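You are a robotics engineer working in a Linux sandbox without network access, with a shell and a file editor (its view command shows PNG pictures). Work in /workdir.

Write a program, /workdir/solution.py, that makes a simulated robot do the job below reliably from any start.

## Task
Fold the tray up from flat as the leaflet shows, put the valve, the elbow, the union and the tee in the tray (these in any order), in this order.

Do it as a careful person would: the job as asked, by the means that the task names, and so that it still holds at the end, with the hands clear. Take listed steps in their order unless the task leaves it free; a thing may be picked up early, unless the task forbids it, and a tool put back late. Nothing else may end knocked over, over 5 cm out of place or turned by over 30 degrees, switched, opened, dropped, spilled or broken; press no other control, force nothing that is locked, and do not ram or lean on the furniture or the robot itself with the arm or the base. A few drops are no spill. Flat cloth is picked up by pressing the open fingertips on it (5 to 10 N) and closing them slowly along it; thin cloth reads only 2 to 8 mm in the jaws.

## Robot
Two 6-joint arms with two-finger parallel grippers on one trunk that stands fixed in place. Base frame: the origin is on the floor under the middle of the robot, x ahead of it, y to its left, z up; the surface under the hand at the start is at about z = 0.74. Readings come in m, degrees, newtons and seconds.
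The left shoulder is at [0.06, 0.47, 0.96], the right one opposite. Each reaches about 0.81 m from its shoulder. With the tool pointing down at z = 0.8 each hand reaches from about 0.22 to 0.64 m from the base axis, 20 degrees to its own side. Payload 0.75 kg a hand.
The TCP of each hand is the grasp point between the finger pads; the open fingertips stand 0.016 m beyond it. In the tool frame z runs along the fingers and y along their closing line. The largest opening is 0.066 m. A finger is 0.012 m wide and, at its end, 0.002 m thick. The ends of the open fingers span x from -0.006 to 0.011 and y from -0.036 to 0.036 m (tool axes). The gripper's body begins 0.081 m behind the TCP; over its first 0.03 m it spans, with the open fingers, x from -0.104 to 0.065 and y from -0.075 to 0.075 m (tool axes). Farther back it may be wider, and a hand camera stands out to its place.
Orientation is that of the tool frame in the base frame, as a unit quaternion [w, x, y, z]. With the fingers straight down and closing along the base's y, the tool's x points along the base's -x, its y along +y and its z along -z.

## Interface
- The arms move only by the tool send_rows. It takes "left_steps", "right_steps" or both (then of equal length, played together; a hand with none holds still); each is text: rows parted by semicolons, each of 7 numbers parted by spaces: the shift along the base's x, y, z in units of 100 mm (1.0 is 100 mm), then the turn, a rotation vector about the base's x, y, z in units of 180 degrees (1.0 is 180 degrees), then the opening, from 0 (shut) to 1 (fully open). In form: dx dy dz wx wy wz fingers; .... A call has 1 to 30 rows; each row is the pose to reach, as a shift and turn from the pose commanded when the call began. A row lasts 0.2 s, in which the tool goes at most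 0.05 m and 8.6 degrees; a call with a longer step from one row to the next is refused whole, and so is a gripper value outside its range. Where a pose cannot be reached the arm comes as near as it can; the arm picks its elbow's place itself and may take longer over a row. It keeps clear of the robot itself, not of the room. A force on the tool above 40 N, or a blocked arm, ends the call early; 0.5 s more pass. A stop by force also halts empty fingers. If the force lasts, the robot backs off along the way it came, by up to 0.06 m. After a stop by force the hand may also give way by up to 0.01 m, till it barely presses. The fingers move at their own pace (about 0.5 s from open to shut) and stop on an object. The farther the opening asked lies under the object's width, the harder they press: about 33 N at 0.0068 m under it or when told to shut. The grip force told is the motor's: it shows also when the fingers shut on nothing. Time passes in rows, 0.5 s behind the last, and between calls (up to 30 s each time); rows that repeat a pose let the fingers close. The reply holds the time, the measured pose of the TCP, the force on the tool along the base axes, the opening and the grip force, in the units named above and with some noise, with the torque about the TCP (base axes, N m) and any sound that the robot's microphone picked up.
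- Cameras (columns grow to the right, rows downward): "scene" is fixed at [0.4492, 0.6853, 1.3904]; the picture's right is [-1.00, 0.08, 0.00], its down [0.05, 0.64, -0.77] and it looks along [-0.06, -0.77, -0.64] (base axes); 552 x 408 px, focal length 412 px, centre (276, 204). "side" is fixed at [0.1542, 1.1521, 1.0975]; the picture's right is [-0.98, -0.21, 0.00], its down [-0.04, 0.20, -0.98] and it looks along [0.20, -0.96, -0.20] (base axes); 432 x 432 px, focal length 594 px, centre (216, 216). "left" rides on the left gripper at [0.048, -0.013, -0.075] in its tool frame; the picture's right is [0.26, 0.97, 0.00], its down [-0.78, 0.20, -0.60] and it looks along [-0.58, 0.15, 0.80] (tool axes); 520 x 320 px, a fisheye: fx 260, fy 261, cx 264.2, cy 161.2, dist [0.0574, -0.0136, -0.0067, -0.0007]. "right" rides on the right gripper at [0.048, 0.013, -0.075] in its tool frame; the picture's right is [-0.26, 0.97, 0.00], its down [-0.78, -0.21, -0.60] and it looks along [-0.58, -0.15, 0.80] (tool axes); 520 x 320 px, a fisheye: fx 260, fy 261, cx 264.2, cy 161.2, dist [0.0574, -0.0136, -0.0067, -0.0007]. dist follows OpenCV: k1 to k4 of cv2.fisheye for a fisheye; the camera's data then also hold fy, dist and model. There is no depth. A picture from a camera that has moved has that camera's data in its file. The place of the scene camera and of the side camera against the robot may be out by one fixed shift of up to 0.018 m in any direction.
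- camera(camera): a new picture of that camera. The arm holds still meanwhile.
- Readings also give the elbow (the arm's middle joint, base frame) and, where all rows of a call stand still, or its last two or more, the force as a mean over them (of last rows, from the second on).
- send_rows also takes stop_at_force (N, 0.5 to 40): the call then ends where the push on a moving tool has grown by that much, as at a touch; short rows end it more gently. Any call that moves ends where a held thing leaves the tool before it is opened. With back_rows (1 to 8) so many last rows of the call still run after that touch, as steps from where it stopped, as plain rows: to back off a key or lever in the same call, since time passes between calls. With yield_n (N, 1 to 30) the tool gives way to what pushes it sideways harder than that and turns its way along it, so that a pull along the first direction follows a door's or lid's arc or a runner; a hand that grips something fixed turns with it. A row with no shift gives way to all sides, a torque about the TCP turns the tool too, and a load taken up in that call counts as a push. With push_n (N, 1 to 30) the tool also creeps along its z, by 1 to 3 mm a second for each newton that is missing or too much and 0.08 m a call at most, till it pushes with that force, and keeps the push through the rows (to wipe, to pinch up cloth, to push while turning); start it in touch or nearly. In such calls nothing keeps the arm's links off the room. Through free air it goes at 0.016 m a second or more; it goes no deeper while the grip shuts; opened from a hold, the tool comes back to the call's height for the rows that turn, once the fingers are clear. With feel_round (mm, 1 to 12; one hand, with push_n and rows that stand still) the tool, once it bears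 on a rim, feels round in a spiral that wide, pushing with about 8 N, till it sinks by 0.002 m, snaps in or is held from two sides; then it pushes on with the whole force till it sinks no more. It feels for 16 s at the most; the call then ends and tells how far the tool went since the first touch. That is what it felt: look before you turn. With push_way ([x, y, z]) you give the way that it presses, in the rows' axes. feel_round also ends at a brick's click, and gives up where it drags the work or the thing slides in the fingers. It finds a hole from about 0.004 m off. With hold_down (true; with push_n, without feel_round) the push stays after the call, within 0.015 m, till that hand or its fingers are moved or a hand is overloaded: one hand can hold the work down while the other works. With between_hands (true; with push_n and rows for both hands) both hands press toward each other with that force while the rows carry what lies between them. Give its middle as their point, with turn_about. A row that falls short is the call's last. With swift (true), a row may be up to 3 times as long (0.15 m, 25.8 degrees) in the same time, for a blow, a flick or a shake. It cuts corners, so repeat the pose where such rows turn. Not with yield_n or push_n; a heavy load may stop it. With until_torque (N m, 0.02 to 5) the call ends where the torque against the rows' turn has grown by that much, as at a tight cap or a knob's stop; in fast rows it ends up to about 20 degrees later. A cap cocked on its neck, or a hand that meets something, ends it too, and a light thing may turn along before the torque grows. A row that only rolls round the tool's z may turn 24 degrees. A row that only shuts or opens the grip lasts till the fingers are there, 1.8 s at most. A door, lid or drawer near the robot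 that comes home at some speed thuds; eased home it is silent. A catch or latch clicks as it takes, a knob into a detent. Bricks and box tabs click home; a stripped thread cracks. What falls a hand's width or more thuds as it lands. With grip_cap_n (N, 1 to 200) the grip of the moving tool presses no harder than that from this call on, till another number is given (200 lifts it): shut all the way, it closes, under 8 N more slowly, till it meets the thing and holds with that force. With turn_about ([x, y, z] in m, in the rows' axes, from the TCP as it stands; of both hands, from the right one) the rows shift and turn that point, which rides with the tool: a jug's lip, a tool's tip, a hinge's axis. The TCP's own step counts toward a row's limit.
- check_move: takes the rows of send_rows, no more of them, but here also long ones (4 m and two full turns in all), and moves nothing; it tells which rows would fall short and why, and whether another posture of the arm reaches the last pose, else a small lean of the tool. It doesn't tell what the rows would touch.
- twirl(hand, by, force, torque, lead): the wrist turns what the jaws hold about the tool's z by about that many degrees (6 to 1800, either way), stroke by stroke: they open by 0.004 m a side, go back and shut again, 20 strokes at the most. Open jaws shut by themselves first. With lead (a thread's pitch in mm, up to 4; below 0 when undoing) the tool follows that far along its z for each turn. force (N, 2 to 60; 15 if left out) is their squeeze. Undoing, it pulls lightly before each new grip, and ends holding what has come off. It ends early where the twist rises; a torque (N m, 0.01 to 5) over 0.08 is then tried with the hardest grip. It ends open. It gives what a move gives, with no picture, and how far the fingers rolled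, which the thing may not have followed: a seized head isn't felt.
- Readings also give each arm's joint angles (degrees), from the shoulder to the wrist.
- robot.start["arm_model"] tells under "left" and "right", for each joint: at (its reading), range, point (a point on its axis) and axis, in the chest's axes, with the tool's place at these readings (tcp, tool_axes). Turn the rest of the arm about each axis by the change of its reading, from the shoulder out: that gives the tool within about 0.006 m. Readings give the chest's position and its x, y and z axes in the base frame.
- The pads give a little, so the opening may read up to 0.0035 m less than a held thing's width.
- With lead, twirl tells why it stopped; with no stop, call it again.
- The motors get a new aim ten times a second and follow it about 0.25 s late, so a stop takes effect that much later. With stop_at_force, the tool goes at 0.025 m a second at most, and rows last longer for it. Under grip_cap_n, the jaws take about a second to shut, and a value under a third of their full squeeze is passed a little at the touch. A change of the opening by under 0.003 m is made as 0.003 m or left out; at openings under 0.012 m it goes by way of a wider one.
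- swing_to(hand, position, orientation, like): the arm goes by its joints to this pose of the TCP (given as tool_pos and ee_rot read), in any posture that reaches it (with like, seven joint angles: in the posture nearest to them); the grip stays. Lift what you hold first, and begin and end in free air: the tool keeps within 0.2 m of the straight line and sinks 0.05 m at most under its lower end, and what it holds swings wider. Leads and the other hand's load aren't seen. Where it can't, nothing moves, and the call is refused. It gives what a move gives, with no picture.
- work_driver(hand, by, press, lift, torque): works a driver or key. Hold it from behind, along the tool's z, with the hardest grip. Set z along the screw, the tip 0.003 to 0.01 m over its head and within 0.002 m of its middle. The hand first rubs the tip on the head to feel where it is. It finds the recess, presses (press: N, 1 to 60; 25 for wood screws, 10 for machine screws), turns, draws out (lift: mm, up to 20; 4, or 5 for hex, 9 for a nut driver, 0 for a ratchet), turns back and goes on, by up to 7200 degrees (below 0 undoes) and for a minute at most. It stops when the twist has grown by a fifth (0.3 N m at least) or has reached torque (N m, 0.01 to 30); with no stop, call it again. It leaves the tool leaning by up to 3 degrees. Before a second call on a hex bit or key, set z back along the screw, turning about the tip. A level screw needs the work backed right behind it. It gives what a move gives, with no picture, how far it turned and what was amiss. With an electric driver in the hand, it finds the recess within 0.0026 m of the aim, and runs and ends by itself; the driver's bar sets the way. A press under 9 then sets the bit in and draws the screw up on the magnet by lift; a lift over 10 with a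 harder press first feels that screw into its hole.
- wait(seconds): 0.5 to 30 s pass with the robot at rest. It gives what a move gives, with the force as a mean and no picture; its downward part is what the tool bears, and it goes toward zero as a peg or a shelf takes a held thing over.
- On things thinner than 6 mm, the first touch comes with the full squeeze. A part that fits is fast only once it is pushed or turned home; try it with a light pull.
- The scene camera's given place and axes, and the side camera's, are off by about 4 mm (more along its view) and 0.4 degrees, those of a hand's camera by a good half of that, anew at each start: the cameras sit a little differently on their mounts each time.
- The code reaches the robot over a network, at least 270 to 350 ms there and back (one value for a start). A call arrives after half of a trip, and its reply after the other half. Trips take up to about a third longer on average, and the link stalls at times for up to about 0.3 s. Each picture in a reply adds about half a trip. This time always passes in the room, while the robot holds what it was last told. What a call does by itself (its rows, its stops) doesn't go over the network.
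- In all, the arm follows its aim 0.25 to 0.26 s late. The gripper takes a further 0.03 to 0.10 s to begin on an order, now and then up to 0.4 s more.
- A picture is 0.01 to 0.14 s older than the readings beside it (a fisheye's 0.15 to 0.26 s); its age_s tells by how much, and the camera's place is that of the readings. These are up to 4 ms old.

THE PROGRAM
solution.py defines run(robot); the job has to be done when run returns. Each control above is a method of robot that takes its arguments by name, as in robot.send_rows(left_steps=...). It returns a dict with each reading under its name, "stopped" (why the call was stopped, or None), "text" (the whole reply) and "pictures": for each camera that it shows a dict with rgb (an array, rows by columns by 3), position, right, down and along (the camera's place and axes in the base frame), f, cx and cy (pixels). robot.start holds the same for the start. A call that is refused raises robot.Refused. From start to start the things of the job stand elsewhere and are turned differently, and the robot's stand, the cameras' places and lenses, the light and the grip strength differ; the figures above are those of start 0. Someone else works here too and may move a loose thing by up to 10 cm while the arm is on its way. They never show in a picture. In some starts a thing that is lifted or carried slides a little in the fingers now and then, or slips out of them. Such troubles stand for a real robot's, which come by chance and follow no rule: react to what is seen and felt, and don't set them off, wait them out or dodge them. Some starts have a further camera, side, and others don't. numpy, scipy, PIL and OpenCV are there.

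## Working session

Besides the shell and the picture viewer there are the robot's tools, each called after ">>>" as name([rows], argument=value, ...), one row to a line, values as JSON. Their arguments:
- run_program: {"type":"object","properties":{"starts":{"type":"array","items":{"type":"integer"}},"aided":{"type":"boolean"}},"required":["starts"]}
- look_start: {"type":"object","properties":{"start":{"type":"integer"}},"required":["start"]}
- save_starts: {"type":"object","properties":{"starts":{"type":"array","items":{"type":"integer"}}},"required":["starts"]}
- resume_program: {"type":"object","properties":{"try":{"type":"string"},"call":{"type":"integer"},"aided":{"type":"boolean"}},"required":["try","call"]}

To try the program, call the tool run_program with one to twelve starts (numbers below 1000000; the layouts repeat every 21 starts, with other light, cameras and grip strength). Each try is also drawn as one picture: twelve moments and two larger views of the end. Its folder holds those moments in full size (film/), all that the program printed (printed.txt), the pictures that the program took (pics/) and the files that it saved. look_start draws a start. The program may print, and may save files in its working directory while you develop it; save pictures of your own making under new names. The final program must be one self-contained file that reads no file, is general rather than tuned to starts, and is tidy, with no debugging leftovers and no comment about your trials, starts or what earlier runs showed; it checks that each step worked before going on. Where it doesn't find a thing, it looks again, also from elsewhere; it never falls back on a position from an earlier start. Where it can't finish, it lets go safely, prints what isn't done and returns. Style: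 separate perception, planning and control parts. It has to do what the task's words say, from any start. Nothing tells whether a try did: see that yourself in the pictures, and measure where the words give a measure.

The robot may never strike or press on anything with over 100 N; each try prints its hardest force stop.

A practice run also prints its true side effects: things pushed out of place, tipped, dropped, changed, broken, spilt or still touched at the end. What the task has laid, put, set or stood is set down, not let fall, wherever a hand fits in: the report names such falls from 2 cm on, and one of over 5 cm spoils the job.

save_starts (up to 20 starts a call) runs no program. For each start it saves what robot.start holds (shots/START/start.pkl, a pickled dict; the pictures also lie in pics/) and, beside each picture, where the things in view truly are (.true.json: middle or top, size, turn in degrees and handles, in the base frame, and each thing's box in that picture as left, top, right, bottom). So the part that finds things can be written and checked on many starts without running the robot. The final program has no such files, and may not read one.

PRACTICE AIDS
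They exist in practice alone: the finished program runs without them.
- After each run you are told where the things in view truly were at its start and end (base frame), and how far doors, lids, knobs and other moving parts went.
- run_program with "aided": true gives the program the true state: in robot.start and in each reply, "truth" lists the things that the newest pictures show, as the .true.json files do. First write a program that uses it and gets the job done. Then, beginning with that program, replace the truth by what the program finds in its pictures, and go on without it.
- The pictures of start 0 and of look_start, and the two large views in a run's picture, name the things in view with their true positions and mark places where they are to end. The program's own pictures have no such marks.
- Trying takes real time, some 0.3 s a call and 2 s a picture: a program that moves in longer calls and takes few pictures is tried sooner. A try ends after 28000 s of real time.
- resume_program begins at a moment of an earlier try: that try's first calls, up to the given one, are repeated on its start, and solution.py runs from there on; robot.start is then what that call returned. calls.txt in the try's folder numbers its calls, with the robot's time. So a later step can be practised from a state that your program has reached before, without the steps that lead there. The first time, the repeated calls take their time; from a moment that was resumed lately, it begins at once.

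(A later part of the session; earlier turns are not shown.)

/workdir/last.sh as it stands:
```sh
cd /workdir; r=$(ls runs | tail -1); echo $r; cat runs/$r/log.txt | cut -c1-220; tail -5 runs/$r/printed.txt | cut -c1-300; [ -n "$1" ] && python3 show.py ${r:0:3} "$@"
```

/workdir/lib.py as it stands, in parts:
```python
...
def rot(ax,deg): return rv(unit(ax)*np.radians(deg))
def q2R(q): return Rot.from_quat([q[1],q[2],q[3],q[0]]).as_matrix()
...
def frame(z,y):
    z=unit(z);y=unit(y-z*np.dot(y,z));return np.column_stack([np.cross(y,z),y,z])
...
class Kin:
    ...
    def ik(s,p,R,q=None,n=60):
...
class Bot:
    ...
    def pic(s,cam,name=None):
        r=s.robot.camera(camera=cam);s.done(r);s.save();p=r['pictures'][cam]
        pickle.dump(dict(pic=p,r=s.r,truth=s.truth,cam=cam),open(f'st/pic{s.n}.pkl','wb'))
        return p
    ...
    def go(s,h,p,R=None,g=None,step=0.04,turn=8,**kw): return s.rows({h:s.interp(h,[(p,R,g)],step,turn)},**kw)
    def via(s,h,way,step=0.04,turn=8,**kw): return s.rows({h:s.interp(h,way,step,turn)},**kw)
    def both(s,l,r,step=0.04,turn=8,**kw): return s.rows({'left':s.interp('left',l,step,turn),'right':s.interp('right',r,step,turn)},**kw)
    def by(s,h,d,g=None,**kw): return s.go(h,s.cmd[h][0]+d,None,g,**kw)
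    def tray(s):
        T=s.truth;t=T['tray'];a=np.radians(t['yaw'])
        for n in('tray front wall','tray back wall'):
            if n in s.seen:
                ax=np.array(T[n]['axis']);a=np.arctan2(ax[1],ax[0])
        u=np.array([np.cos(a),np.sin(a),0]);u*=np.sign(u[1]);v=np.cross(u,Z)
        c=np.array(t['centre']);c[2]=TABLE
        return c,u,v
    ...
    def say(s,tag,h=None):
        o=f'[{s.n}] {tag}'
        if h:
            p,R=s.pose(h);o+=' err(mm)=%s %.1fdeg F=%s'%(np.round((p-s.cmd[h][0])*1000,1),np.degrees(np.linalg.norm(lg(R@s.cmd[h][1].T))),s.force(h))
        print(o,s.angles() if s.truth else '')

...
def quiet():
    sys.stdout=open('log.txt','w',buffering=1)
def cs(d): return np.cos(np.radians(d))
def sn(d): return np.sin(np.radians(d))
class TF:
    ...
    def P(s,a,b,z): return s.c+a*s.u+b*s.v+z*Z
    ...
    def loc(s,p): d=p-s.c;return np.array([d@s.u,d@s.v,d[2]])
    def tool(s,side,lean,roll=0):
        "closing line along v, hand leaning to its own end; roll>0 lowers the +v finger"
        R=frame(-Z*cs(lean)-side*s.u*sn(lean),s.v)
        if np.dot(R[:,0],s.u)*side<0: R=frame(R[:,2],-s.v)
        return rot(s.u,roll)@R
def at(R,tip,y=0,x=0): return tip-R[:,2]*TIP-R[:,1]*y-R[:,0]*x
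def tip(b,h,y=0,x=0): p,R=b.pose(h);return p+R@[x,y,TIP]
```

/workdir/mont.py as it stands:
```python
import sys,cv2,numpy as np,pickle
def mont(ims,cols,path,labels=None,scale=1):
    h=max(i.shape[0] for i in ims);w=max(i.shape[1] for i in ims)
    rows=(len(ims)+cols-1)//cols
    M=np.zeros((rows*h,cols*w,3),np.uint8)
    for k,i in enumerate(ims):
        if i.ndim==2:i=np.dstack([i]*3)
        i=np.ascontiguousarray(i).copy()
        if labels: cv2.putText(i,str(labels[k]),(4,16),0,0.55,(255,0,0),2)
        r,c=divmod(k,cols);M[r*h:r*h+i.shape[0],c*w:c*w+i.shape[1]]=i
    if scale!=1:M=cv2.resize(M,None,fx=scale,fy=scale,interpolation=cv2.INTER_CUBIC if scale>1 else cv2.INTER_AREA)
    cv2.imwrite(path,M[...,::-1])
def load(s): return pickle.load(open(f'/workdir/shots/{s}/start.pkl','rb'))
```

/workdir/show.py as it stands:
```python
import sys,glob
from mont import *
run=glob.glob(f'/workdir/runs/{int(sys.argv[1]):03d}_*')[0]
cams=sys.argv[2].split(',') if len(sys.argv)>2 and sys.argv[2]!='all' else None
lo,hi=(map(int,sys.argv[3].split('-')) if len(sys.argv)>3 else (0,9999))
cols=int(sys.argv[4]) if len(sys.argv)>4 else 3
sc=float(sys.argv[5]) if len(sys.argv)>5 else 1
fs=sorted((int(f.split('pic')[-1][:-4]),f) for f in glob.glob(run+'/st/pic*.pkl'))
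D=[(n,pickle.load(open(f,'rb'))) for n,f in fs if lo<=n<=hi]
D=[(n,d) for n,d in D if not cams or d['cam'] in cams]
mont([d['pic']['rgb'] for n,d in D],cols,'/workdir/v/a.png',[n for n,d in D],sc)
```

View /workdir/v/a.png

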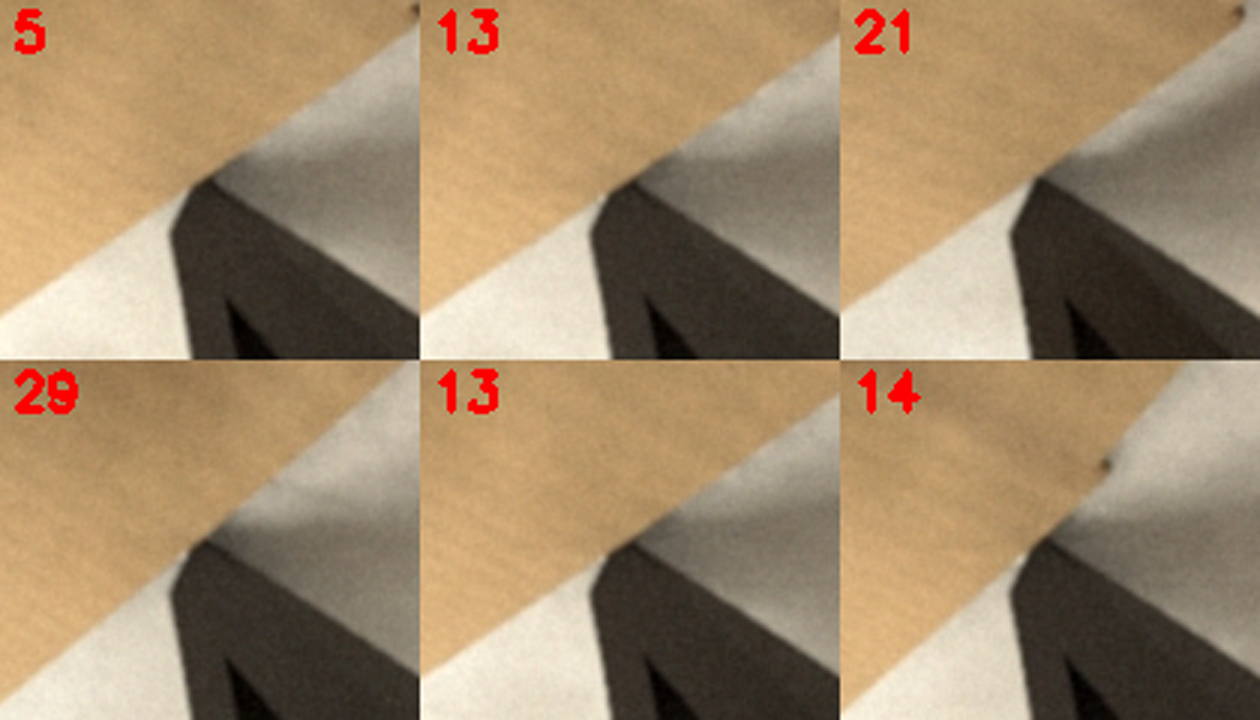

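```bash
cd /workdir; cat >> mont.py <<'E'
def proj(p,X):
    d=np.asarray(X)-p['position'];x,y,z=d@p['right'],d@p['down'],d@p['along']
    if p.get('model')=='fisheye':
        r=np.hypot(x,y)+1e-12;t=np.arctan2(r,z);k=p['dist'];t2=t*t
        td=t*(1+t2*(k[0]+t2*(k[1]+t2*(k[2]+t2*k[3]))))
        return np.stack([p['cx']+p['f']*td*x/r,p['cy']+p['fy']*td*y/r],-1)
    return np.stack([p['cx']+p['f']*x/z,p['cy']+p['f']*y/z],-1)
def top(p,z=0.74,x=(0.1,0.85),y=(-0.6,0.6),res=0.003):
    X,Y=np.meshgrid(np.arange(x[1],x[0],-res),np.arange(y[1],y[0],-res),indexing='ij')
    uv=proj(p,np.stack([X,Y,0*X+z],-1)).astype(np.float32)
    return cv2.remap(p['rgb'],uv[...,0]-.5,uv[...,1]-.5,cv2.INTER_LINEAR)
E
python3 -c "
from mont import *
ims=[]
for s in range(20):
    im=top(load(s)['pictures']['scene'])
    for x in (0.2,0.3): im[int((0.85-x)/0.003),::4]=(0,0,255)
    im[::4,200]=(0,0,255)
    ims.append(im)
mont(ims,4,'v/a.png',list(range(20)))
"
```

```text
(no output)
```

View /workdir/v/a.png

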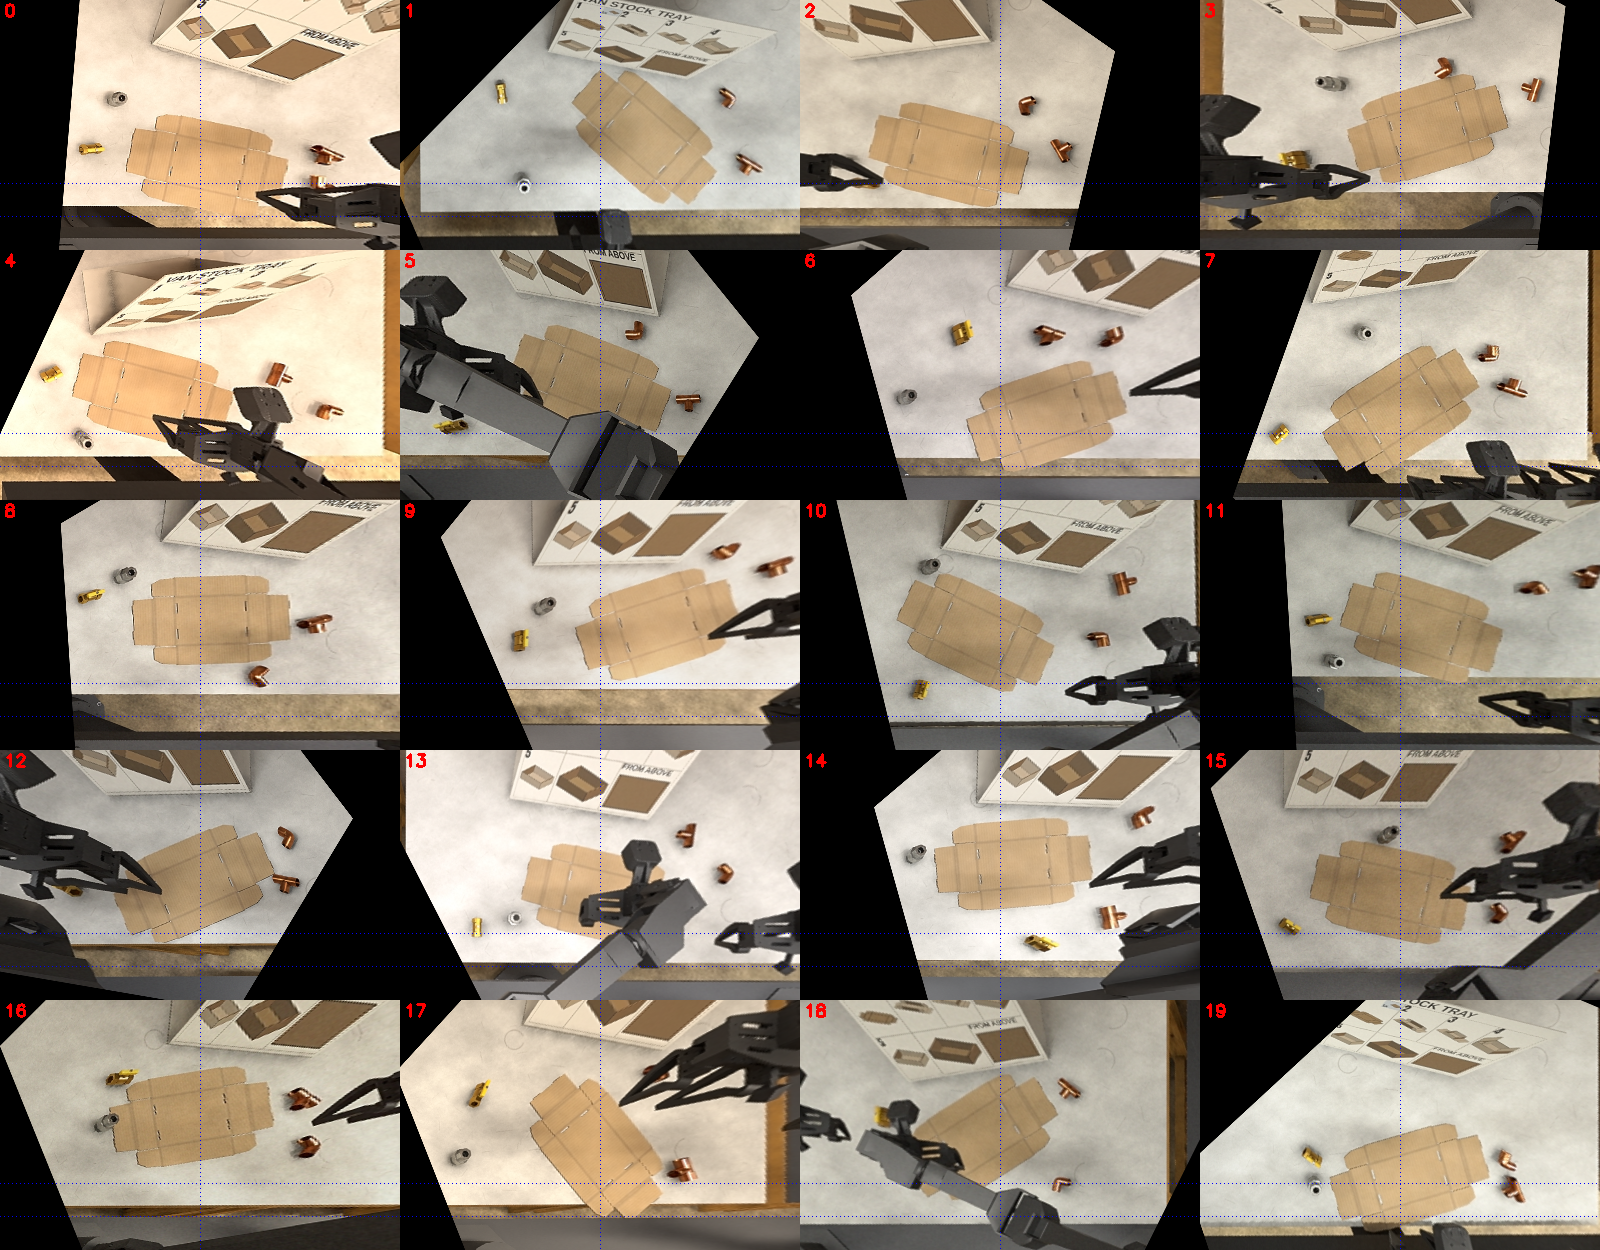

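```bash
cd /workdir
cat >> lib.py <<'E'
def utool(T,side,lean,roll=0):
    "closing line in the u-z plane, hand leaning to its own end, camera toward the robot"
    R=frame(-Z*cs(lean)-side*T.u*sn(lean),T.u)
    return rot(T.u,roll)@R
E
cat > solution.py <<'E'
import sys;sys.path.insert(0,'/workdir')
from lib import *
def run(robot):
    quiet();b=Bot(robot)
    for name,ue,ve,F in [('tray right front ear',0.169,0.095,4),('tray right outer wall',0.231,0,4)]:
        T=TF(*b.tray());P=T.P;u,v=T.u,T.v
        Rr=T.tool(-1,30);Rl=utool(T,1,30)
        print('---',name)
        b.both([(at(Rl,P(ue+0.015,ve,0.04),0.033),Rl,1)],[(at(Rr,P(0.0,ve,0.03)),Rr,0)])
        b.via('right',[(at(Rr,P(0.0,ve,0.0)),Rr),(at(Rr,P(-0.012,ve-0.006,-0.012)),Rr)],step=0.015);b.say('hold','right')
        T=TF(*b.tray());P=T.P
        b.go('left',at(Rl,P(ue+0.015,ve,-0.002),0.033),step=0.015)
        z0=T.loc(tip(b,'left',0.033))[2]-0.002
        b.go('left',at(Rl,P(ue-0.006,ve,z0),0.033),step=0.008);b.say('in','left');print(T.loc(tip(b,'left',0.033)))
        b.pic('left')
        for i in range(5):
            b.by('left',0.012*Z,step=0.004,push_n=F,push_way=list(-u));b.say('up','left');print(T.loc(tip(b,'left',0.033)))
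        b.pic('left');b.pic('scene')
        b.by('left',0.06*u+0.02*Z);b.say('off');b.by('right',0.05*Z)
    T=TF(*b.tray());P=T.P;u,v=T.u,T.v
    Rl=T.tool(1,35,12);sg=np.sign(Rl[:,1]@v)
    b.by('left',0.06*Z)
    b.both([(at(Rl,P(0.05,0.148,0.08),sg*0.033),Rl,1)],[(at(Rr,P(0.04,-0.03,0.03)),Rr,0)])
    b.via('right',[(at(Rr,P(0.04,-0.03,0.0)),Rr),(at(Rr,P(0.028,-0.036,-0.018)),Rr)],step=0.015);b.say('hold','right')
    T=TF(*b.tray());P=T.P
    b.go('left',at(Rl,P(0.05,0.148,0.0),sg*0.033),step=0.015)
    z0=T.loc(tip(b,'left',sg*0.033))[2]-0.002
    b.go('left',at(Rl,P(0.05,0.124,z0),sg*0.033),step=0.008);b.say('in','left');print(T.loc(tip(b,'left',sg*0.033)))
    for i in range(5):
        b.by('left',0.012*Z,step=0.004,push_n=6,push_way=list(-v));b.say('up','left');print(T.loc(tip(b,'left',sg*0.033)))
    b.pic('left')
    b.by('left',0.06*v+0.02*Z);b.say('off')
E
```

```text
(no output)
```

>>> run_program(starts=[0], aided=true)

```text
start 0: the program ran to its end; ended at 55 s after 40 calls; force stops 0; side effects: van tray is still touched; picture: runs/012_start0/film.png
truly, at the start (base frame, m): tray middle [0.347, -0.01, 0.741], turned 78.0 degrees; valve middle [0.398, 0.339, 0.763], turned 95.0 degrees; tray inside top [0.344, -0.009, 0.743], turned 78.0 degrees; elbow middle [0.296, -0.331, 0.752], turned -92.0 degrees; union middle [0.54, 0.269, 0.761], turned 174.0 degrees; tee middle [0.375, -0.342, 0.752], turned 66.0 degrees; tray right outer wall middle [0.375, 0.125, 0.741], turned to 0.0 degrees (shut 90.0, open 0.0); tray right wall top middle [0.382, 0.156, 0.741], turned to 0.0 degrees (shut 90.0, open 0.0); tray right back ear middle [0.278, 0.144, 0.741], turned to 0.0 degrees (shut 90.0, open 0.0); tray right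 inner wall middle [0.388, 0.188, 0.741], turned to 0.0 degrees (shut 90.0, open 0.0); tray back wall middle [0.249, 0.01, 0.741], turned to -0.0 degrees (shut 90.0, open 0.0); tray right front ear middle [0.472, 0.104, 0.741], turned to 0.0 degrees (shut 90.0, open 0.0); tray front wall middle [0.446, -0.03, 0.741], turned to 0.0 degrees (shut 90.0, open 0.0); tray left outer wall middle [0.32, -0.145, 0.741], turned to 0.0 degrees (shut 90.0, open 0.0); tray left wall top middle [0.313, -0.176, 0.741], turned to 0.0 degrees (shut 90.0, open 0.0); tray left inner wall middle [0.307, -0.208, 0.741], turned to 0.0 degrees (shut 90.0, open 0.0)
truly, at the end (base frame, m): tray middle [0.343, -0.007, 0.741], turned 79.0 degrees; valve middle [0.398, 0.339, 0.763], turned 95.0 degrees; tray inside top [0.339, -0.006, 0.743], turned 79.0 degrees; elbow middle [0.296, -0.331, 0.752], turned -92.0 degrees; union middle [0.54, 0.269, 0.761], turned 174.0 degrees; tee middle [0.375, -0.342, 0.752], turned 66.0 degrees; tray back wall middle [0.244, 0.011, 0.742], turned to 0.0 degrees (shut 90.0, open 0.0); tray front wall middle [0.442, -0.026, 0.741], turned to -0.0 degrees (shut 90.0, open 0.0); tray right outer wall middle [0.368, 0.128, 0.742], turned to 0.0 degrees (shut 90.0, open 0.0); tray right back ear middle [0.271, 0.146, 0.742], turned to 0.0 degrees (shut 90.0, open 0.0); tray right front ear middle [0.466, 0.109, 0.742], turned to 0.8 degrees (shut 90.0, open 0.0); tray right wall top middle [0.374, 0.16, 0.742], turned to 0.0 degrees (shut 90.0, open 0.0); tray left outer wall middle [0.318, -0.142, 0.742], turned to 0.1 degrees (shut 90.0, open 0.0); tray left back ear middle [0.221, -0.124, 0.742], turned to 0.0 degrees (shut 90.0, open 0.0); tray right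 inner wall middle [0.38, 0.191, 0.742], turned to -0.0 degrees (shut 90.0, open 0.0); tray left wall top middle [0.312, -0.174, 0.742], turned to -0.0 degrees (shut 90.0, open 0.0)
truly, parts that move: tray right outer wall turns from 90 (shut) to 0 (open) degrees: 0 at the start, 0 to 0 on the way, 0 at the end; tray right wall top turns from 90 (shut) to 0 (open) degrees: 0 at the start, 0 to 0 on the way, 0 at the end; tray right back ear turns from 90 (shut) to 0 (open) degrees: 0 at the start, 0 to 0 on the way, 0 at the end; tray right inner wall turns from 90 (shut) to 0 (open) degrees: 0 at the start, 0 to 0 on the way, -0 at the end; tray back wall turns from 90 (shut) to 0 (open) degrees: -0 at the start, -0 to -0 on the way, 0 at the end; tray right front ear turns from 90 (shut) to 0 (open) degrees: 0 at the start, 0 to 0.9 on the way, 0.8 at the end; tray front wall turns from 90 (shut) to 0 (open) degrees: 0 at the start, 0 to 6.3 on the way, -0 at the end; tray left outer wall turns from 90 (shut) to 0 (open) degrees: 0 at the start, 0 to 0.1 on the way, 0.1 at the end
```

```bash
cd /workdir; ./last.sh all 0-99 3
```

```text
012_start0
--- tray right front ear
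[2] hold err(mm)=[ 4.6  8.8 19.7] 2.5deg F=[ 0.6  3.3 13.2]  | [0.351, -0.006, 0.742] y78.0 t0
[4] in err(mm)=[ 1.4 11.6  1.9] 1.1deg F=[-3.2  5.6  4.3]  | [0.351, -0.006, 0.742] y78.0 t0
[0.1744 0.0936 0.0003]
[6] up err(mm)=[ -2.9   0.6 -10.2] 1.7deg F=[0.6 2.1 0.7]  | [0.351, -0.006, 0.742] y78.0 t0
[0.1731 0.091  0.0003]
[7] up err(mm)=[ -5.5   1.1 -16.1] 2.0deg F=[ 1.1  0.6 -2.1] Rfe=1 | [0.351, -0.006, 0.742] y78.0 t0
[0.1666 0.0881 0.0066]
[8] up err(mm)=[ -8.9   1.8 -15.7] 1.9deg F=[ 0.   0.2 -1.4] Rfe=1 | [0.351, -0.006, 0.742] y78.0 t0
[0.1514 0.0848 0.0189]
[9] up err(mm)=[ -8.1   1.6 -16.4] 1.8deg F=[ 0.8  0.3 -1.4] Rfe=1 | [0.351, -0.006, 0.742] y78.0 t0
[0.1431 0.0857 0.0302]
[10] up err(mm)=[ -7.8   1.6 -16.7] 2.0deg F=[ 0.1  0.9 -2.2] Rfe=1 | [0.351, -0.006, 0.742] y78.0 t0
[0.1345 0.0858 0.0419]
[13] off Rfe=1 | [0.351, -0.006, 0.742] y78.0 t0
--- tray right outer wall
[16] hold err(mm)=[ 7.6  6.7 19.5] 2.3deg F=[ 1.   1.2 13.9] Rfe=1 | [0.347, -0.009, 0.741] y78.0 t0
[18] in err(mm)=[-6.2 -1.2  2.6] 0.6deg F=[-1.7  2.   1.7] Rfe=1 | [0.347, -0.009, 0.741] y78.0 t0
[ 0.2222 -0.006   0.0046]
[20] up err(mm)=[-8.2  1.8 -6.8] 1.4deg F=[-0.9  0.8 -2. ] Rfe=1 | [0.347, -0.009, 0.741] y78.0 t0
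[ 0.2156 -0.0093  0.0074]
[21] up err(mm)=[-7.9  1.7 -7.2] 1.5deg F=[ 0.   0.2 -2.6] Rfe=1 | [0.347, -0.009, 0.741] y78.0 t0
[ 0.2072 -0.009   0.019 ]
[22] up err(mm)=[-8.2  1.8 -8. ] 1.5deg F=[ 0.1 -0.6 -2.1] Rfe=1 | [0.347, -0.009, 0.741] y78.0 t0
[ 0.1992 -0.0093  0.0302]
[23] up err(mm)=[-7.3  1.6 -7.9] 1.5deg F=[ 0.3 -0.7 -1.5] Rfe=1 | [0.347, -0.009, 0.741] y78.0 t0
[ 0.1909 -0.0084  0.0423]
[24] up err(mm)=[-7.   1.5 -8.5] 1.5deg F=[ 0.3  0.  -1.9] Rfe=1 | [0.347, -0.009, 0.741] y78.0 t0
[ 0.1831 -0.008   0.0538]
[27] off  | [0.347, -0.009, 0.741] y78.0 t0
[31] hold err(mm)=[ 7.8  7.5 25.4] 2.8deg F=[-2.  -6.  21.7] Rfe=1 | [0.346, -0.01, 0.741] y78.0 t0
[33] in err(mm)=[ 6.8 -0.9  2.6] 1.8deg F=[ 9.3 -6.8  2.8] Rfe=1 | [0.346, -0.01, 0.741] y78.0 t0
[0.0505 0.1306 0.0051]
[34] up err(mm)=[ 0.7  3.5 -9.3] 1.6deg F=[ 9.3 -5.  -2.2] Rfe=1 | [0.344, -0.008, 0.741] y79.0 t0
[0.0537 0.1277 0.0049]
[35] up err(mm)=[  1.1   5.2 -14.5] 1.8deg F=[ 9.5 -4.9 -3.7] Rfe=1 f=6 | [0.343, -0.007, 0.741] y79.0 t0
[0.0556 0.1256 0.0115]
[36] up err(mm)=[ -0.3  -1.3 -14.9] 2.7deg F=[ 4.3 -2.7 -2.6] Rfe=1 | [0.343, -0.007, 0.741] y79.0 t0
[0.0484 0.115  0.0226]
[37] up err(mm)=[  0.2   0.8 -15.5] 2.9deg F=[ 4.3 -2.8 -1.5] Rfe=1 | [0.343, -0.007, 0.741] y79.0 t0
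[0.0508 0.1076 0.0338]
[38] up err(mm)=[  0.1   0.4 -14.7] 2.8deg F=[ 4.4 -3.  -2.3] Rfe=1 | [0.343, -0.007, 0.741] y79.0 t0
[0.0503 0.1    0.0467]
[40] off Rfe=1 | [0.343, -0.007, 0.741] y79.0 t0
```

```bash
cd /workdir; cat > jerr.py <<'E'
from lib import *
import sys,glob
run=glob.glob(f'runs/{int(sys.argv[1]):03d}_*')[0];h=sys.argv[2];prev=None
for n in range(int(sys.argv[3]),int(sys.argv[4])):
    try:d=pickle.load(open(f'{run}/st/{n}.pkl','rb'))
    except: continue
    K=Kin(d['extra']['model'][h]);r=d['r'];qm=np.radians(r[h+'_joint angles'])[[0,1,3,4,5,6]]
    qc,_=K.ik(*d['cmd'][h],qm);q2,_=K.ik(np.array(r[h+'_tool_pos']),q2R(r[h+'_ee_rot']),qm)
    if prev is not None and np.abs(qc-prev).max()<1e-4: continue
    f=lambda a:' '.join('%6.2f'%x for x in np.degrees(a))
    print(n,' '.join('%4.0f'%x for x in np.degrees(qm)),'| dq',f(qc-prev if prev is not None else 0*qc),'| err',f(q2-qc));prev=qc
E
python3 jerr.py 12 left 1 41
```

```text
1   29   41   83   37   53   -4 | dq   0.00   0.00   0.00   0.00   0.00  -0.00 | err  -0.01  -0.89   1.95   0.86  -0.52  -0.47
3   29   45   83   40   50   -8 | dq  -0.63   5.07  -0.46   2.17  -3.35  -4.09 | err   0.26  -1.24   2.11   0.88  -0.21  -0.27
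4   30   46   81   39   50   -6 | dq   2.29   0.99  -2.18  -0.45  -0.20   2.84 | err  -1.32  -1.11   2.02   0.97  -0.32  -1.21
6   30   46   80   38   50   -5 | dq  -1.10  -1.95   1.20  -0.44   1.14  -0.31 | err   0.06   0.90   0.56   0.74  -0.90   0.52
7   31   46   80   37   51   -3 | dq   0.73  -1.01  -0.72  -0.80   1.02   1.96 | err   0.20   1.52   0.50   0.41  -0.69   0.57
8   32   45   79   37   53   -0 | dq   1.61  -0.44  -1.84  -1.00   1.03   3.08 | err   0.19   1.09   1.35   0.94  -0.59  -0.31
9   33   44   77   36   54    2 | dq   0.87  -0.73  -1.23  -0.84   1.16   2.17 | err   0.22   1.16   1.27   0.79  -0.71  -0.20
10   34   44   76   35   55    4 | dq   0.90  -0.60  -1.44  -0.84   1.23   2.21 | err   0.19   1.18   1.26   0.82  -0.64  -0.09
13   28   38   81   35   58   -1 | dq  -6.45  -5.45   6.02   0.29   2.75  -6.02 | err   0.39   1.17  -0.02   0.62  -0.42   0.71
15   26   27  110   44   45  -19 | dq  -2.83 -11.08  30.13   9.17 -13.22 -17.95 | err   1.02   0.74  -0.27   0.76   0.09   0.77
17   25   31  112   50   41  -26 | dq  -0.13   6.08   0.16   4.80  -4.28  -6.69 | err   0.73  -0.99   0.48   1.04   0.10   0.21
18   28   31  111   50   40  -24 | dq   2.98  -0.07  -1.20  -0.14  -0.51   3.30 | err   0.32  -0.83   1.29   1.28  -0.13  -0.72
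20   29   31  110   48   41  -21 | dq   1.29  -1.46  -0.57  -1.39   0.77   3.14 | err   0.14   0.41   1.33   1.36  -0.39  -0.60
21   30   30  110   47   42  -18 | dq   1.16  -1.40  -0.65  -1.40   0.87   3.03 | err   0.13   0.49   1.23   1.29  -0.29  -0.51
22   31   29  109   46   42  -15 | dq   1.09  -1.33  -0.75  -1.39   0.95   2.96 | err   0.15   0.52   1.34   1.39  -0.40  -0.71
23   32   27  108   44   44  -11 | dq   1.11  -1.23  -0.90  -1.37   1.01   2.96 | err   0.16   0.54   1.16   1.12  -0.36  -0.30
24   33   26  107   42   44   -8 | dq   1.04  -1.15  -1.00  -1.34   1.08   2.87 | err   0.19   0.61   1.08   0.94  -0.37  -0.23
27   25   21  110   41   50  -13 | dq  -8.25  -4.95   3.67  -1.82   5.02  -5.30 | err   0.54   0.54   0.34   1.26  -0.48   0.33
29   25   15  107   36   58   -6 | dq  -0.00  -6.53  -3.61  -4.48   8.07   7.59 | err   0.58   0.60   1.13   1.07  -0.61  -0.21
30   36   62   38   38   79  -69 | dq  11.69  45.87 -64.78   2.44  18.31 -64.35 | err  -0.05   2.19  -2.99   0.91   2.70   1.59
32   36   69   39   40   74  -74 | dq  -0.51   7.38   0.95   1.54  -6.23  -5.79 | err   0.26   1.11  -2.90   0.74   3.32   1.69
33   36   62   52   42   66  -79 | dq   0.99  -6.56  12.99   1.82  -5.52  -3.72 | err  -0.76   1.45  -2.90   1.08   1.85   0.76
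34   36   62   53   41   67  -79 | dq  -0.17  -0.47  -1.57  -0.62   1.65   1.32 | err  -0.60   1.39  -0.54   1.00   0.50  -0.25
35   36   61   54   41   67  -78 | dq   0.09  -1.78   1.16  -0.17   0.43   0.51 | err  -0.67   1.93  -0.72   0.62   0.47  -0.08
36   37   59   55   41   69  -77 | dq   0.44  -3.45   4.50   0.34  -1.06  -0.42 | err  -0.17   3.79  -4.30   0.15   2.95   1.15
37   37   56   59   41   68  -77 | dq   0.33  -2.73   2.99   0.11  -0.39   0.07 | err  -0.34   3.51  -3.61   0.02   2.79   1.11
38   38   53   62   41   68  -77 | dq   0.35  -2.66   2.77   0.07  -0.29   0.18 | err  -0.31   3.26  -3.17   0.14   2.54   0.94
40   35   68   27   38   84  -66 | dq  -2.53  14.67 -33.10  -3.68  15.94  10.06 | err  -0.03   3.19  -5.39   0.77   3.64   2.00
```

```bash
cd /workdir; cat > solution.py <<'E'
import sys;sys.path.insert(0,'/workdir')
from lib import *
def run(robot):
    quiet();b=Bot(robot)
    T=TF(*b.tray());P=T.P;u,v=T.u,T.v
    Rr=T.tool(-1,30)
    b.go('right',at(Rr,P(0.0,0,0.03)),Rr,0)
    b.via('right',[(at(Rr,P(0.0,0,0.0)),Rr),(at(Rr,P(-0.012,-0.006,-0.016)),Rr)],step=0.015);b.say('hold','right')
    for lean,pre in [(30,0.006),(55,0.006),(10,0.006),(30,0.012)]:
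        T=TF(*b.tray());P=T.P;u,v=T.u,T.v;ue=0.231;ve=0.005
        Rl=utool(T,1,lean)
        print('---',lean,pre)
        b.go('left',at(Rl,P(ue+0.03,ve,0.03),0.033),Rl,1)
        b.go('left',at(Rl,P(ue+0.03,ve,-0.002),0.033),step=0.015)
        z0=T.loc(tip(b,'left',0.033))[2]-0.002
        b.go('left',at(Rl,P(ue+0.008-pre,ve,z0),0.033),step=0.008);b.say('in','left');print(T.loc(tip(b,'left',0.033)))
        b.pic('left')
        for i in range(8):
            b.by('left',0.005*Z-0.0004*i*u,step=0.005);b.say('up %s'%T.loc(tip(b,'left',0.033)),'left')
            if i>2 and b.truth['tray right outer wall']['now']<1:break
        b.pic('left')
        b.by('left',0.06*u+0.02*Z);b.say('off')
E
```

```text
(no output)
```

>>> run_program(starts=[0], aided=true)

```text
start 0: the program ran to its end; ended at 52 s after 42 calls; force stops 0; side effects: van tray is still touched; picture: runs/013_start0/film.png
truly, at the start (base frame, m): tray middle [0.347, -0.01, 0.741], turned 78.0 degrees; valve middle [0.398, 0.339, 0.763], turned 95.0 degrees; tray inside top [0.344, -0.009, 0.743], turned 78.0 degrees; elbow middle [0.296, -0.331, 0.752], turned -92.0 degrees; union middle [0.54, 0.269, 0.761], turned 174.0 degrees; tee middle [0.375, -0.342, 0.752], turned 66.0 degrees; tray right outer wall middle [0.375, 0.125, 0.741], turned to 0.0 degrees (shut 90.0, open 0.0); tray right wall top middle [0.382, 0.156, 0.741], turned to 0.0 degrees (shut 90.0, open 0.0); tray right back ear middle [0.278, 0.144, 0.741], turned to 0.0 degrees (shut 90.0, open 0.0); tray right inner wall middle [0.388, 0.188, 0.741], turned to 0.0 degrees (shut 90.0, open 0.0); tray back wall middle [0.249, 0.01, 0.741], turned to -0.0 degrees (shut 90.0, open 0.0); tray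 right front ear middle [0.472, 0.104, 0.741], turned to 0.0 degrees (shut 90.0, open 0.0); tray front wall middle [0.446, -0.03, 0.741], turned to 0.0 degrees (shut 90.0, open 0.0); tray left outer wall middle [0.32, -0.145, 0.741], turned to 0.0 degrees (shut 90.0, open 0.0); tray left wall top middle [0.313, -0.176, 0.741], turned to 0.0 degrees (shut 90.0, open 0.0); tray left inner wall middle [0.307, -0.208, 0.741], turned to 0.0 degrees (shut 90.0, open 0.0)
truly, at the end (base frame, m): tray middle [0.351, -0.005, 0.741], turned 78.0 degrees; valve middle [0.398, 0.339, 0.763], turned 95.0 degrees; tray inside top [0.347, -0.004, 0.743], turned 78.0 degrees; elbow middle [0.296, -0.331, 0.752], turned -92.0 degrees; union middle [0.54, 0.269, 0.761], turned 174.0 degrees; tee middle [0.375, -0.342, 0.752], turned 66.0 degrees; tray back wall middle [0.252, 0.015, 0.742], turned to 0.0 degrees (shut 90.0, open 0.0); tray right inner wall middle [0.391, 0.192, 0.741], turned to -0.0 degrees (shut 90.0, open 0.0); tray front wall middle [0.449, -0.025, 0.742], turned to 0.0 degrees (shut 90.0, open 0.0); tray right wall top middle [0.385, 0.161, 0.741], turned to -0.0 degrees (shut 90.0, open 0.0); tray left outer wall middle [0.323, -0.14, 0.742], turned to 0.0 degrees (shut 90.0, open 0.0); tray right outer wall middle [0.378, 0.13, 0.741], turned to 0.0 degrees (shut 90.0, open 0.0); tray left back ear middle [0.226, -0.119, 0.742], turned to 0.0 degrees (shut 90.0, open 0.0); tray left wall top middle [0.316, -0.172, 0.742], turned to -0.0 degrees (shut 90.0, open 0.0); tray left front ear middle [0.42, -0.159, 0.742], turned to 0.0 degrees (shut 90.0, open 0.0); tray right front ear middle [0.476, 0.109, 0.742], turned to 0.0 degrees (shut 90.0, open 0.0)
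truly, parts that move: tray right outer wall turns from 90 (shut) to 0 (open) degrees: 0 at the start, 0 to 0 on the way, 0 at the end; tray right wall top turns from 90 (shut) to 0 (open) degrees: 0 at the start, 0 to 0 on the way, -0 at the end; tray right back ear turns from 90 (shut) to 0 (open) degrees: 0 at the start, 0 to 0 on the way, 0 at the end; tray right inner wall turns from 90 (shut) to 0 (open) degrees: 0 at the start, 0 to 0 on the way, -0 at the end; tray back wall turns from 90 (shut) to 0 (open) degrees: -0 at the start, -0 to -0 on the way, 0 at the end; tray right front ear turns from 90 (shut) to 0 (open) degrees: 0 at the start, 0 to 0 on the way, 0 at the end; tray front wall turns from 90 (shut) to 0 (open) degrees: 0 at the start, 0 to 0 on the way, 0 at the end; tray left outer wall turns from 90 (shut) to 0 (open) degrees: 0 at the start, 0 to 0 on the way, 0 at the end
```

```bash
cd /workdir; ./last.sh all 0-99 4 0.8
```

```text
013_start0
[2] hold err(mm)=[ 4.   9.9 23.3] 2.8deg F=[-2.8 -4.4 20.6]  | [0.35, -0.005, 0.741] y78.0 t0
--- 30 0.006
[5] in err(mm)=[-4.6  3.1  3.3] 0.9deg F=[-2.   1.4  2.5]  | [0.351, -0.005, 0.741] y78.0 t0
[ 0.2347 -0.0004  0.0057]
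[7] up [ 0.2345 -0.0018  0.0058] err(mm)=[-5.8  3.1 -1.6] 1.0deg F=[-0.8  0.7 -1.2]  | [0.351, -0.005, 0.741] y78.0 t0
[8] up [ 0.2351 -0.0036  0.0071] err(mm)=[-7.   4.3 -5.4] 1.5deg F=[ 0.7 -0.3 -1.4]  | [0.351, -0.005, 0.741] y78.0 t0
[9] up [ 0.2344 -0.0033  0.0113] err(mm)=[-6.6  4.3 -6.2] 1.5deg F=[ 1.7  0.2 -2.3]  | [0.351, -0.005, 0.741] y78.0 t0
[10] up [ 0.2338 -0.0034  0.0167] err(mm)=[-6.6  4.9 -5.8] 1.5deg F=[ 0.6  0.3 -1.2]  | [0.351, -0.005, 0.741] y78.0 t0
[12] off  | [0.351, -0.005, 0.741] y78.0 t0
--- 55 0.006
[15] in err(mm)=[-3.1  1.7 -2.6] 1.3deg F=[ 2.8 -0.8 -2.7]  | [0.351, -0.005, 0.741] y78.0 t0
[0.2336 0.0009 0.0212]
[17] up [0.2339 0.0027 0.0264] err(mm)=[-1.4  1.6 -2.4] 1.3deg F=[ 2.5 -0.7 -2.4]  | [0.351, -0.005, 0.741] y78.0 t0
[18] up [0.2337 0.0024 0.031 ] err(mm)=[-1.5  1.9 -2.8] 1.5deg F=[ 1.9 -1.  -1.6]  | [0.351, -0.005, 0.741] y78.0 t0
[19] up [0.2326 0.0027 0.0357] err(mm)=[-1.3  1.5 -3.1] 1.5deg F=[ 1.5 -0.4 -1.7]  | [0.351, -0.005, 0.741] y78.0 t0
[20] up [0.2327 0.0032 0.0416] err(mm)=[-0.6  2.7 -2.2] 1.4deg F=[ 2.   0.3 -1.9]  | [0.351, -0.005, 0.741] y78.0 t0
[22] off  | [0.351, -0.005, 0.741] y78.0 t0
--- 10 0.006
[25] in err(mm)=[-3.5  3.8  3.5] 0.8deg F=[-1.4  1.7  0. ]  | [0.351, -0.005, 0.741] y78.0 t0
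[0.2358 0.0007 0.0052]
[27] up [ 0.2361 -0.0008  0.0056] err(mm)=[-4.7  4.3 -1.3] 0.8deg F=[-0.5  1.5 -0.3]  | [0.351, -0.005, 0.741] y78.0 t0
[28] up [ 0.2365 -0.0035  0.0056] err(mm)=[-7.   5.5 -6.4] 1.3deg F=[-0.3  0.9 -1.6]  | [0.351, -0.005, 0.741] y78.0 t0
[29] up [ 0.2367 -0.0038  0.0102] err(mm)=[-7.1  6.5 -6.8] 1.5deg F=[-0.2  0.1 -1.8]  | [0.351, -0.005, 0.741] y78.0 t0
[30] up [ 0.2358 -0.0036  0.0151] err(mm)=[-6.7  6.8 -6.9] 1.6deg F=[-0.3  0.6 -1.2]  | [0.351, -0.005, 0.741] y78.0 t0
[32] off  | [0.351, -0.005, 0.741] y78.0 t0
--- 30 0.012
[35] in err(mm)=[-4.2  4.6  4.1] 0.7deg F=[-1.6  1.6  0.6]  | [0.351, -0.005, 0.741] y78.0 t0
[ 0.2304 -0.0001  0.0057]
[37] up [ 0.23   -0.0015  0.0056] err(mm)=[-5.3  4.4 -1. ] 1.0deg F=[-1.6  0.7 -1.2]  | [0.351, -0.005, 0.741] y78.0 t0
[38] up [ 0.2296 -0.0035  0.0066] err(mm)=[-6.9  4.7 -5.1] 1.5deg F=[ 0.4  0.2 -1.2]  | [0.351, -0.005, 0.741] y78.0 t0
[39] up [ 0.2286 -0.0035  0.011 ] err(mm)=[-6.9  4.5 -5.7] 1.4deg F=[ 0.6  0.6 -2.7]  | [0.351, -0.005, 0.741] y78.0 t0
[40] up [ 0.228  -0.0036  0.0163] err(mm)=[-6.9  5.1 -5.4] 1.4deg F=[ 0.   0.7 -2.6]  | [0.351, -0.005, 0.741] y78.0 t0
[42] off  | [0.351, -0.005, 0.741] y78.0 t0
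```

View /workdir/v/a.png

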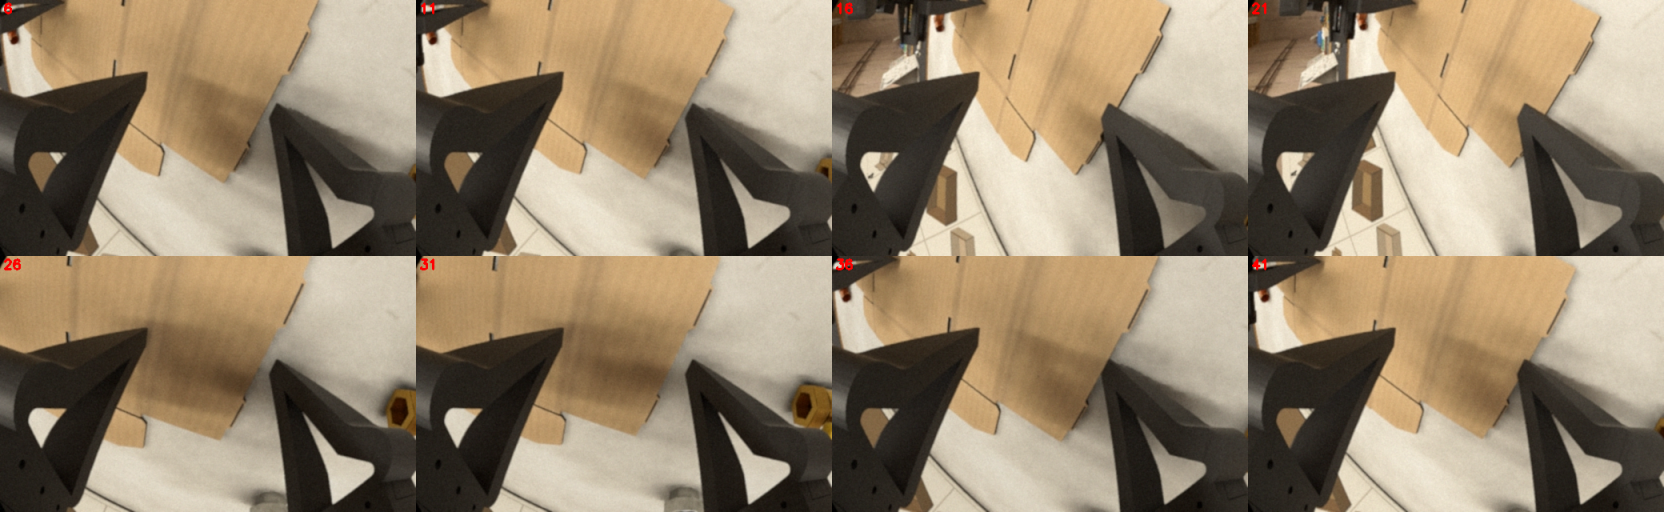

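```bash
cd /workdir; python3 -c "
from mont import *
import json
acc=[]
res=0.0004
U,V=np.meshgrid(np.arange(-0.25,0.25,res)+res/2,np.arange(-0.14,0.14,res)+res/2)
ref=None
for s in [2,3,12,0,8,6,14,10,9,11]:
    p=load(s)['pictures']['scene'];T={x['name']:x for x in json.load(open(f'shots/{s}/pics/000_scene.true.json'))['things']}
    c=np.array(T['tray']['centre']);c[2]=0.743;ax=np.array(T['tray front wall']['axis']);u=ax/np.linalg.norm(ax)
    if (p['position']-c)@u<0:u=-u
    v=np.cross([0,0,1],u)
    uv=proj(p,c+U[...,None]*u+V[...,None]*v).astype(np.float32)
    im=cv2.remap(p['rgb'],uv[...,0]-.5,uv[...,1]-.5,cv2.INTER_CUBIC)
    acc.append(im)
mont([a[:,625:] for a in acc[:2]],2,'v/a.png',scale=1.2)
"
```

```text
Traceback (most recent call last):
  File "<string>", line 10, in <module>
    c=np.array(T['tray']['centre']);c[2]=0.743;ax=np.array(T['tray front wall']['axis']);u=ax/np.linalg.norm(ax)
                                                           ~^^^^^^^^^^^^^^^^^^^
KeyError: 'tray front wall'
```

View /workdir/v/a.png

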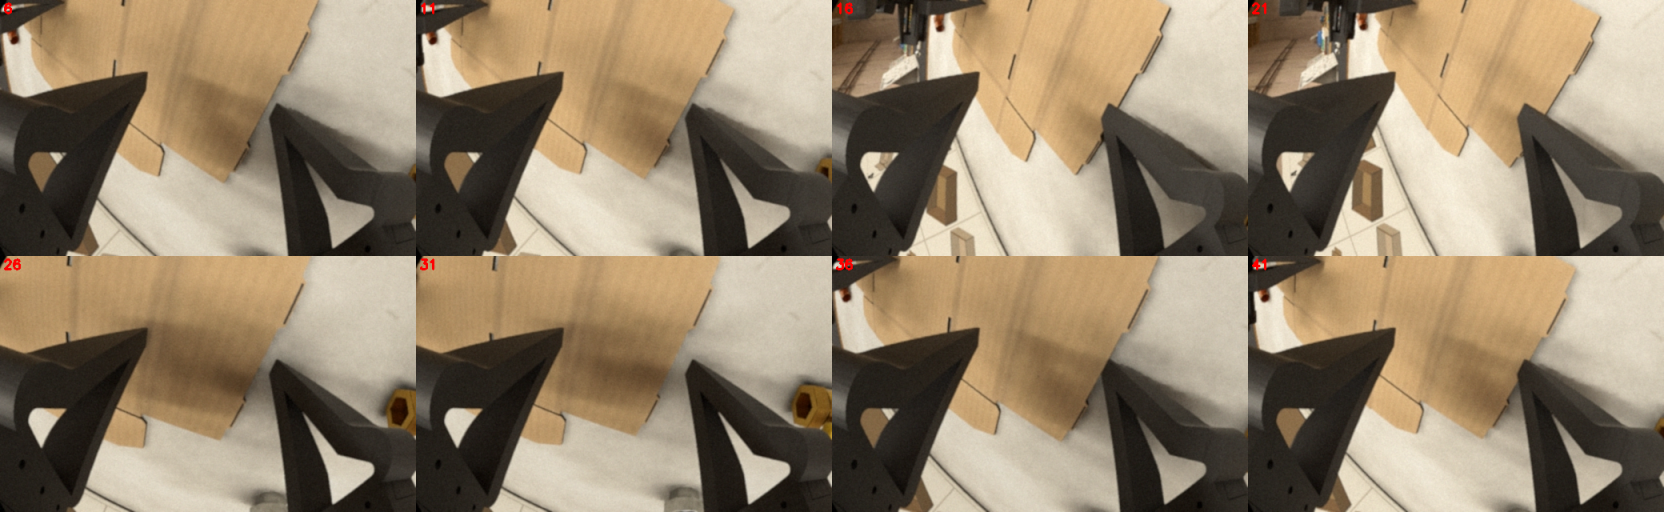

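```bash
cd /workdir; rm v/a.png; python3 -c "
from mont import *
import json
res=0.0005
U,V=np.meshgrid(np.arange(-0.25,0.25,res)+res/2,np.arange(-0.15,0.15,res)+res/2)
ims=[]
for s in [2,3,8,6,14,10,9,11,1,7]:
    p=load(s)['pictures']['scene'];T={x['name']:x for x in json.load(open(f'shots/{s}/pics/000_scene.true.json'))['things']}
    c=np.array(T['tray']['centre']);c[2]=0.743;a=np.radians(T['tray']['yaw']);u=np.array([np.cos(a),np.sin(a),0])
    if (p['position']-c)@u<0:u=-u
    v=np.cross([0,0,1],u)
    uv=proj(p,c+U[...,None]*u+V[...,None]*v).astype(np.float32)
    im=cv2.remap(p['rgb'],uv[...,0]-.5,uv[...,1]-.5,cv2.INTER_CUBIC).astype(np.float32)
    ch=(im[...,0]-im[...,2])/(im.sum(2)+1);t=np.median(ch[280:320,400:600]);w=np.percentile(ch,15)
    m=np.clip((ch-w)/(t-w),0,1).astype(np.float32)
    m=cv2.GaussianBlur(m,(0,0),2)
    M=np.eye(2,3,dtype=np.float32);cc,M=cv2.findTransformECC(m[::-1,::-1].copy(),m,M,cv2.MOTION_TRANSLATION)
    M[:,2]/=2
    im=cv2.warpAffine(im,M,im.shape[1::-1],flags=cv2.WARP_INVERSE_MAP|cv2.INTER_CUBIC)
    m=cv2.warpAffine(m,M,im.shape[1::-1],flags=cv2.WARP_INVERSE_MAP|cv2.INTER_CUBIC)
    M=np.eye(2,3,dtype=np.float32);cc,M=cv2.findTransformECC(m[::-1].copy(),m,M,cv2.MOTION_AFFINE)
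    M=(M+np.eye(2,3))/2
    im=cv2.warpAffine(im,M,im.shape[1::-1],flags=cv2.WARP_INVERSE_MAP|cv2.INTER_CUBIC)
    ims.append(im/np.median(im[280:320,400:600],axis=(0,1))*[200,160,115])
A=np.median(ims+[i[::-1] for i in ims],0)[300:,640:].clip(0,255).astype(np.uint8)
A=cv2.resize(A,None,fx=3,fy=3,interpolation=cv2.INTER_CUBIC)
for k in range(7,25): 
    x=int((k*0.01-0.07)/res*3);A[::6,x]=(0,0,255);cv2.putText(A,str(k*10),(x+2,890),0,0.45,(0,0,255))
for k in range(0,15):
    y=int(k*0.01/res*3);A[y,::6]=(0,0,255);cv2.putText(A,str(k*10),(2,y+12),0,0.45,(0,0,255))
mont([A],1,'v/a.png')
"
```

```text
(no output)
```

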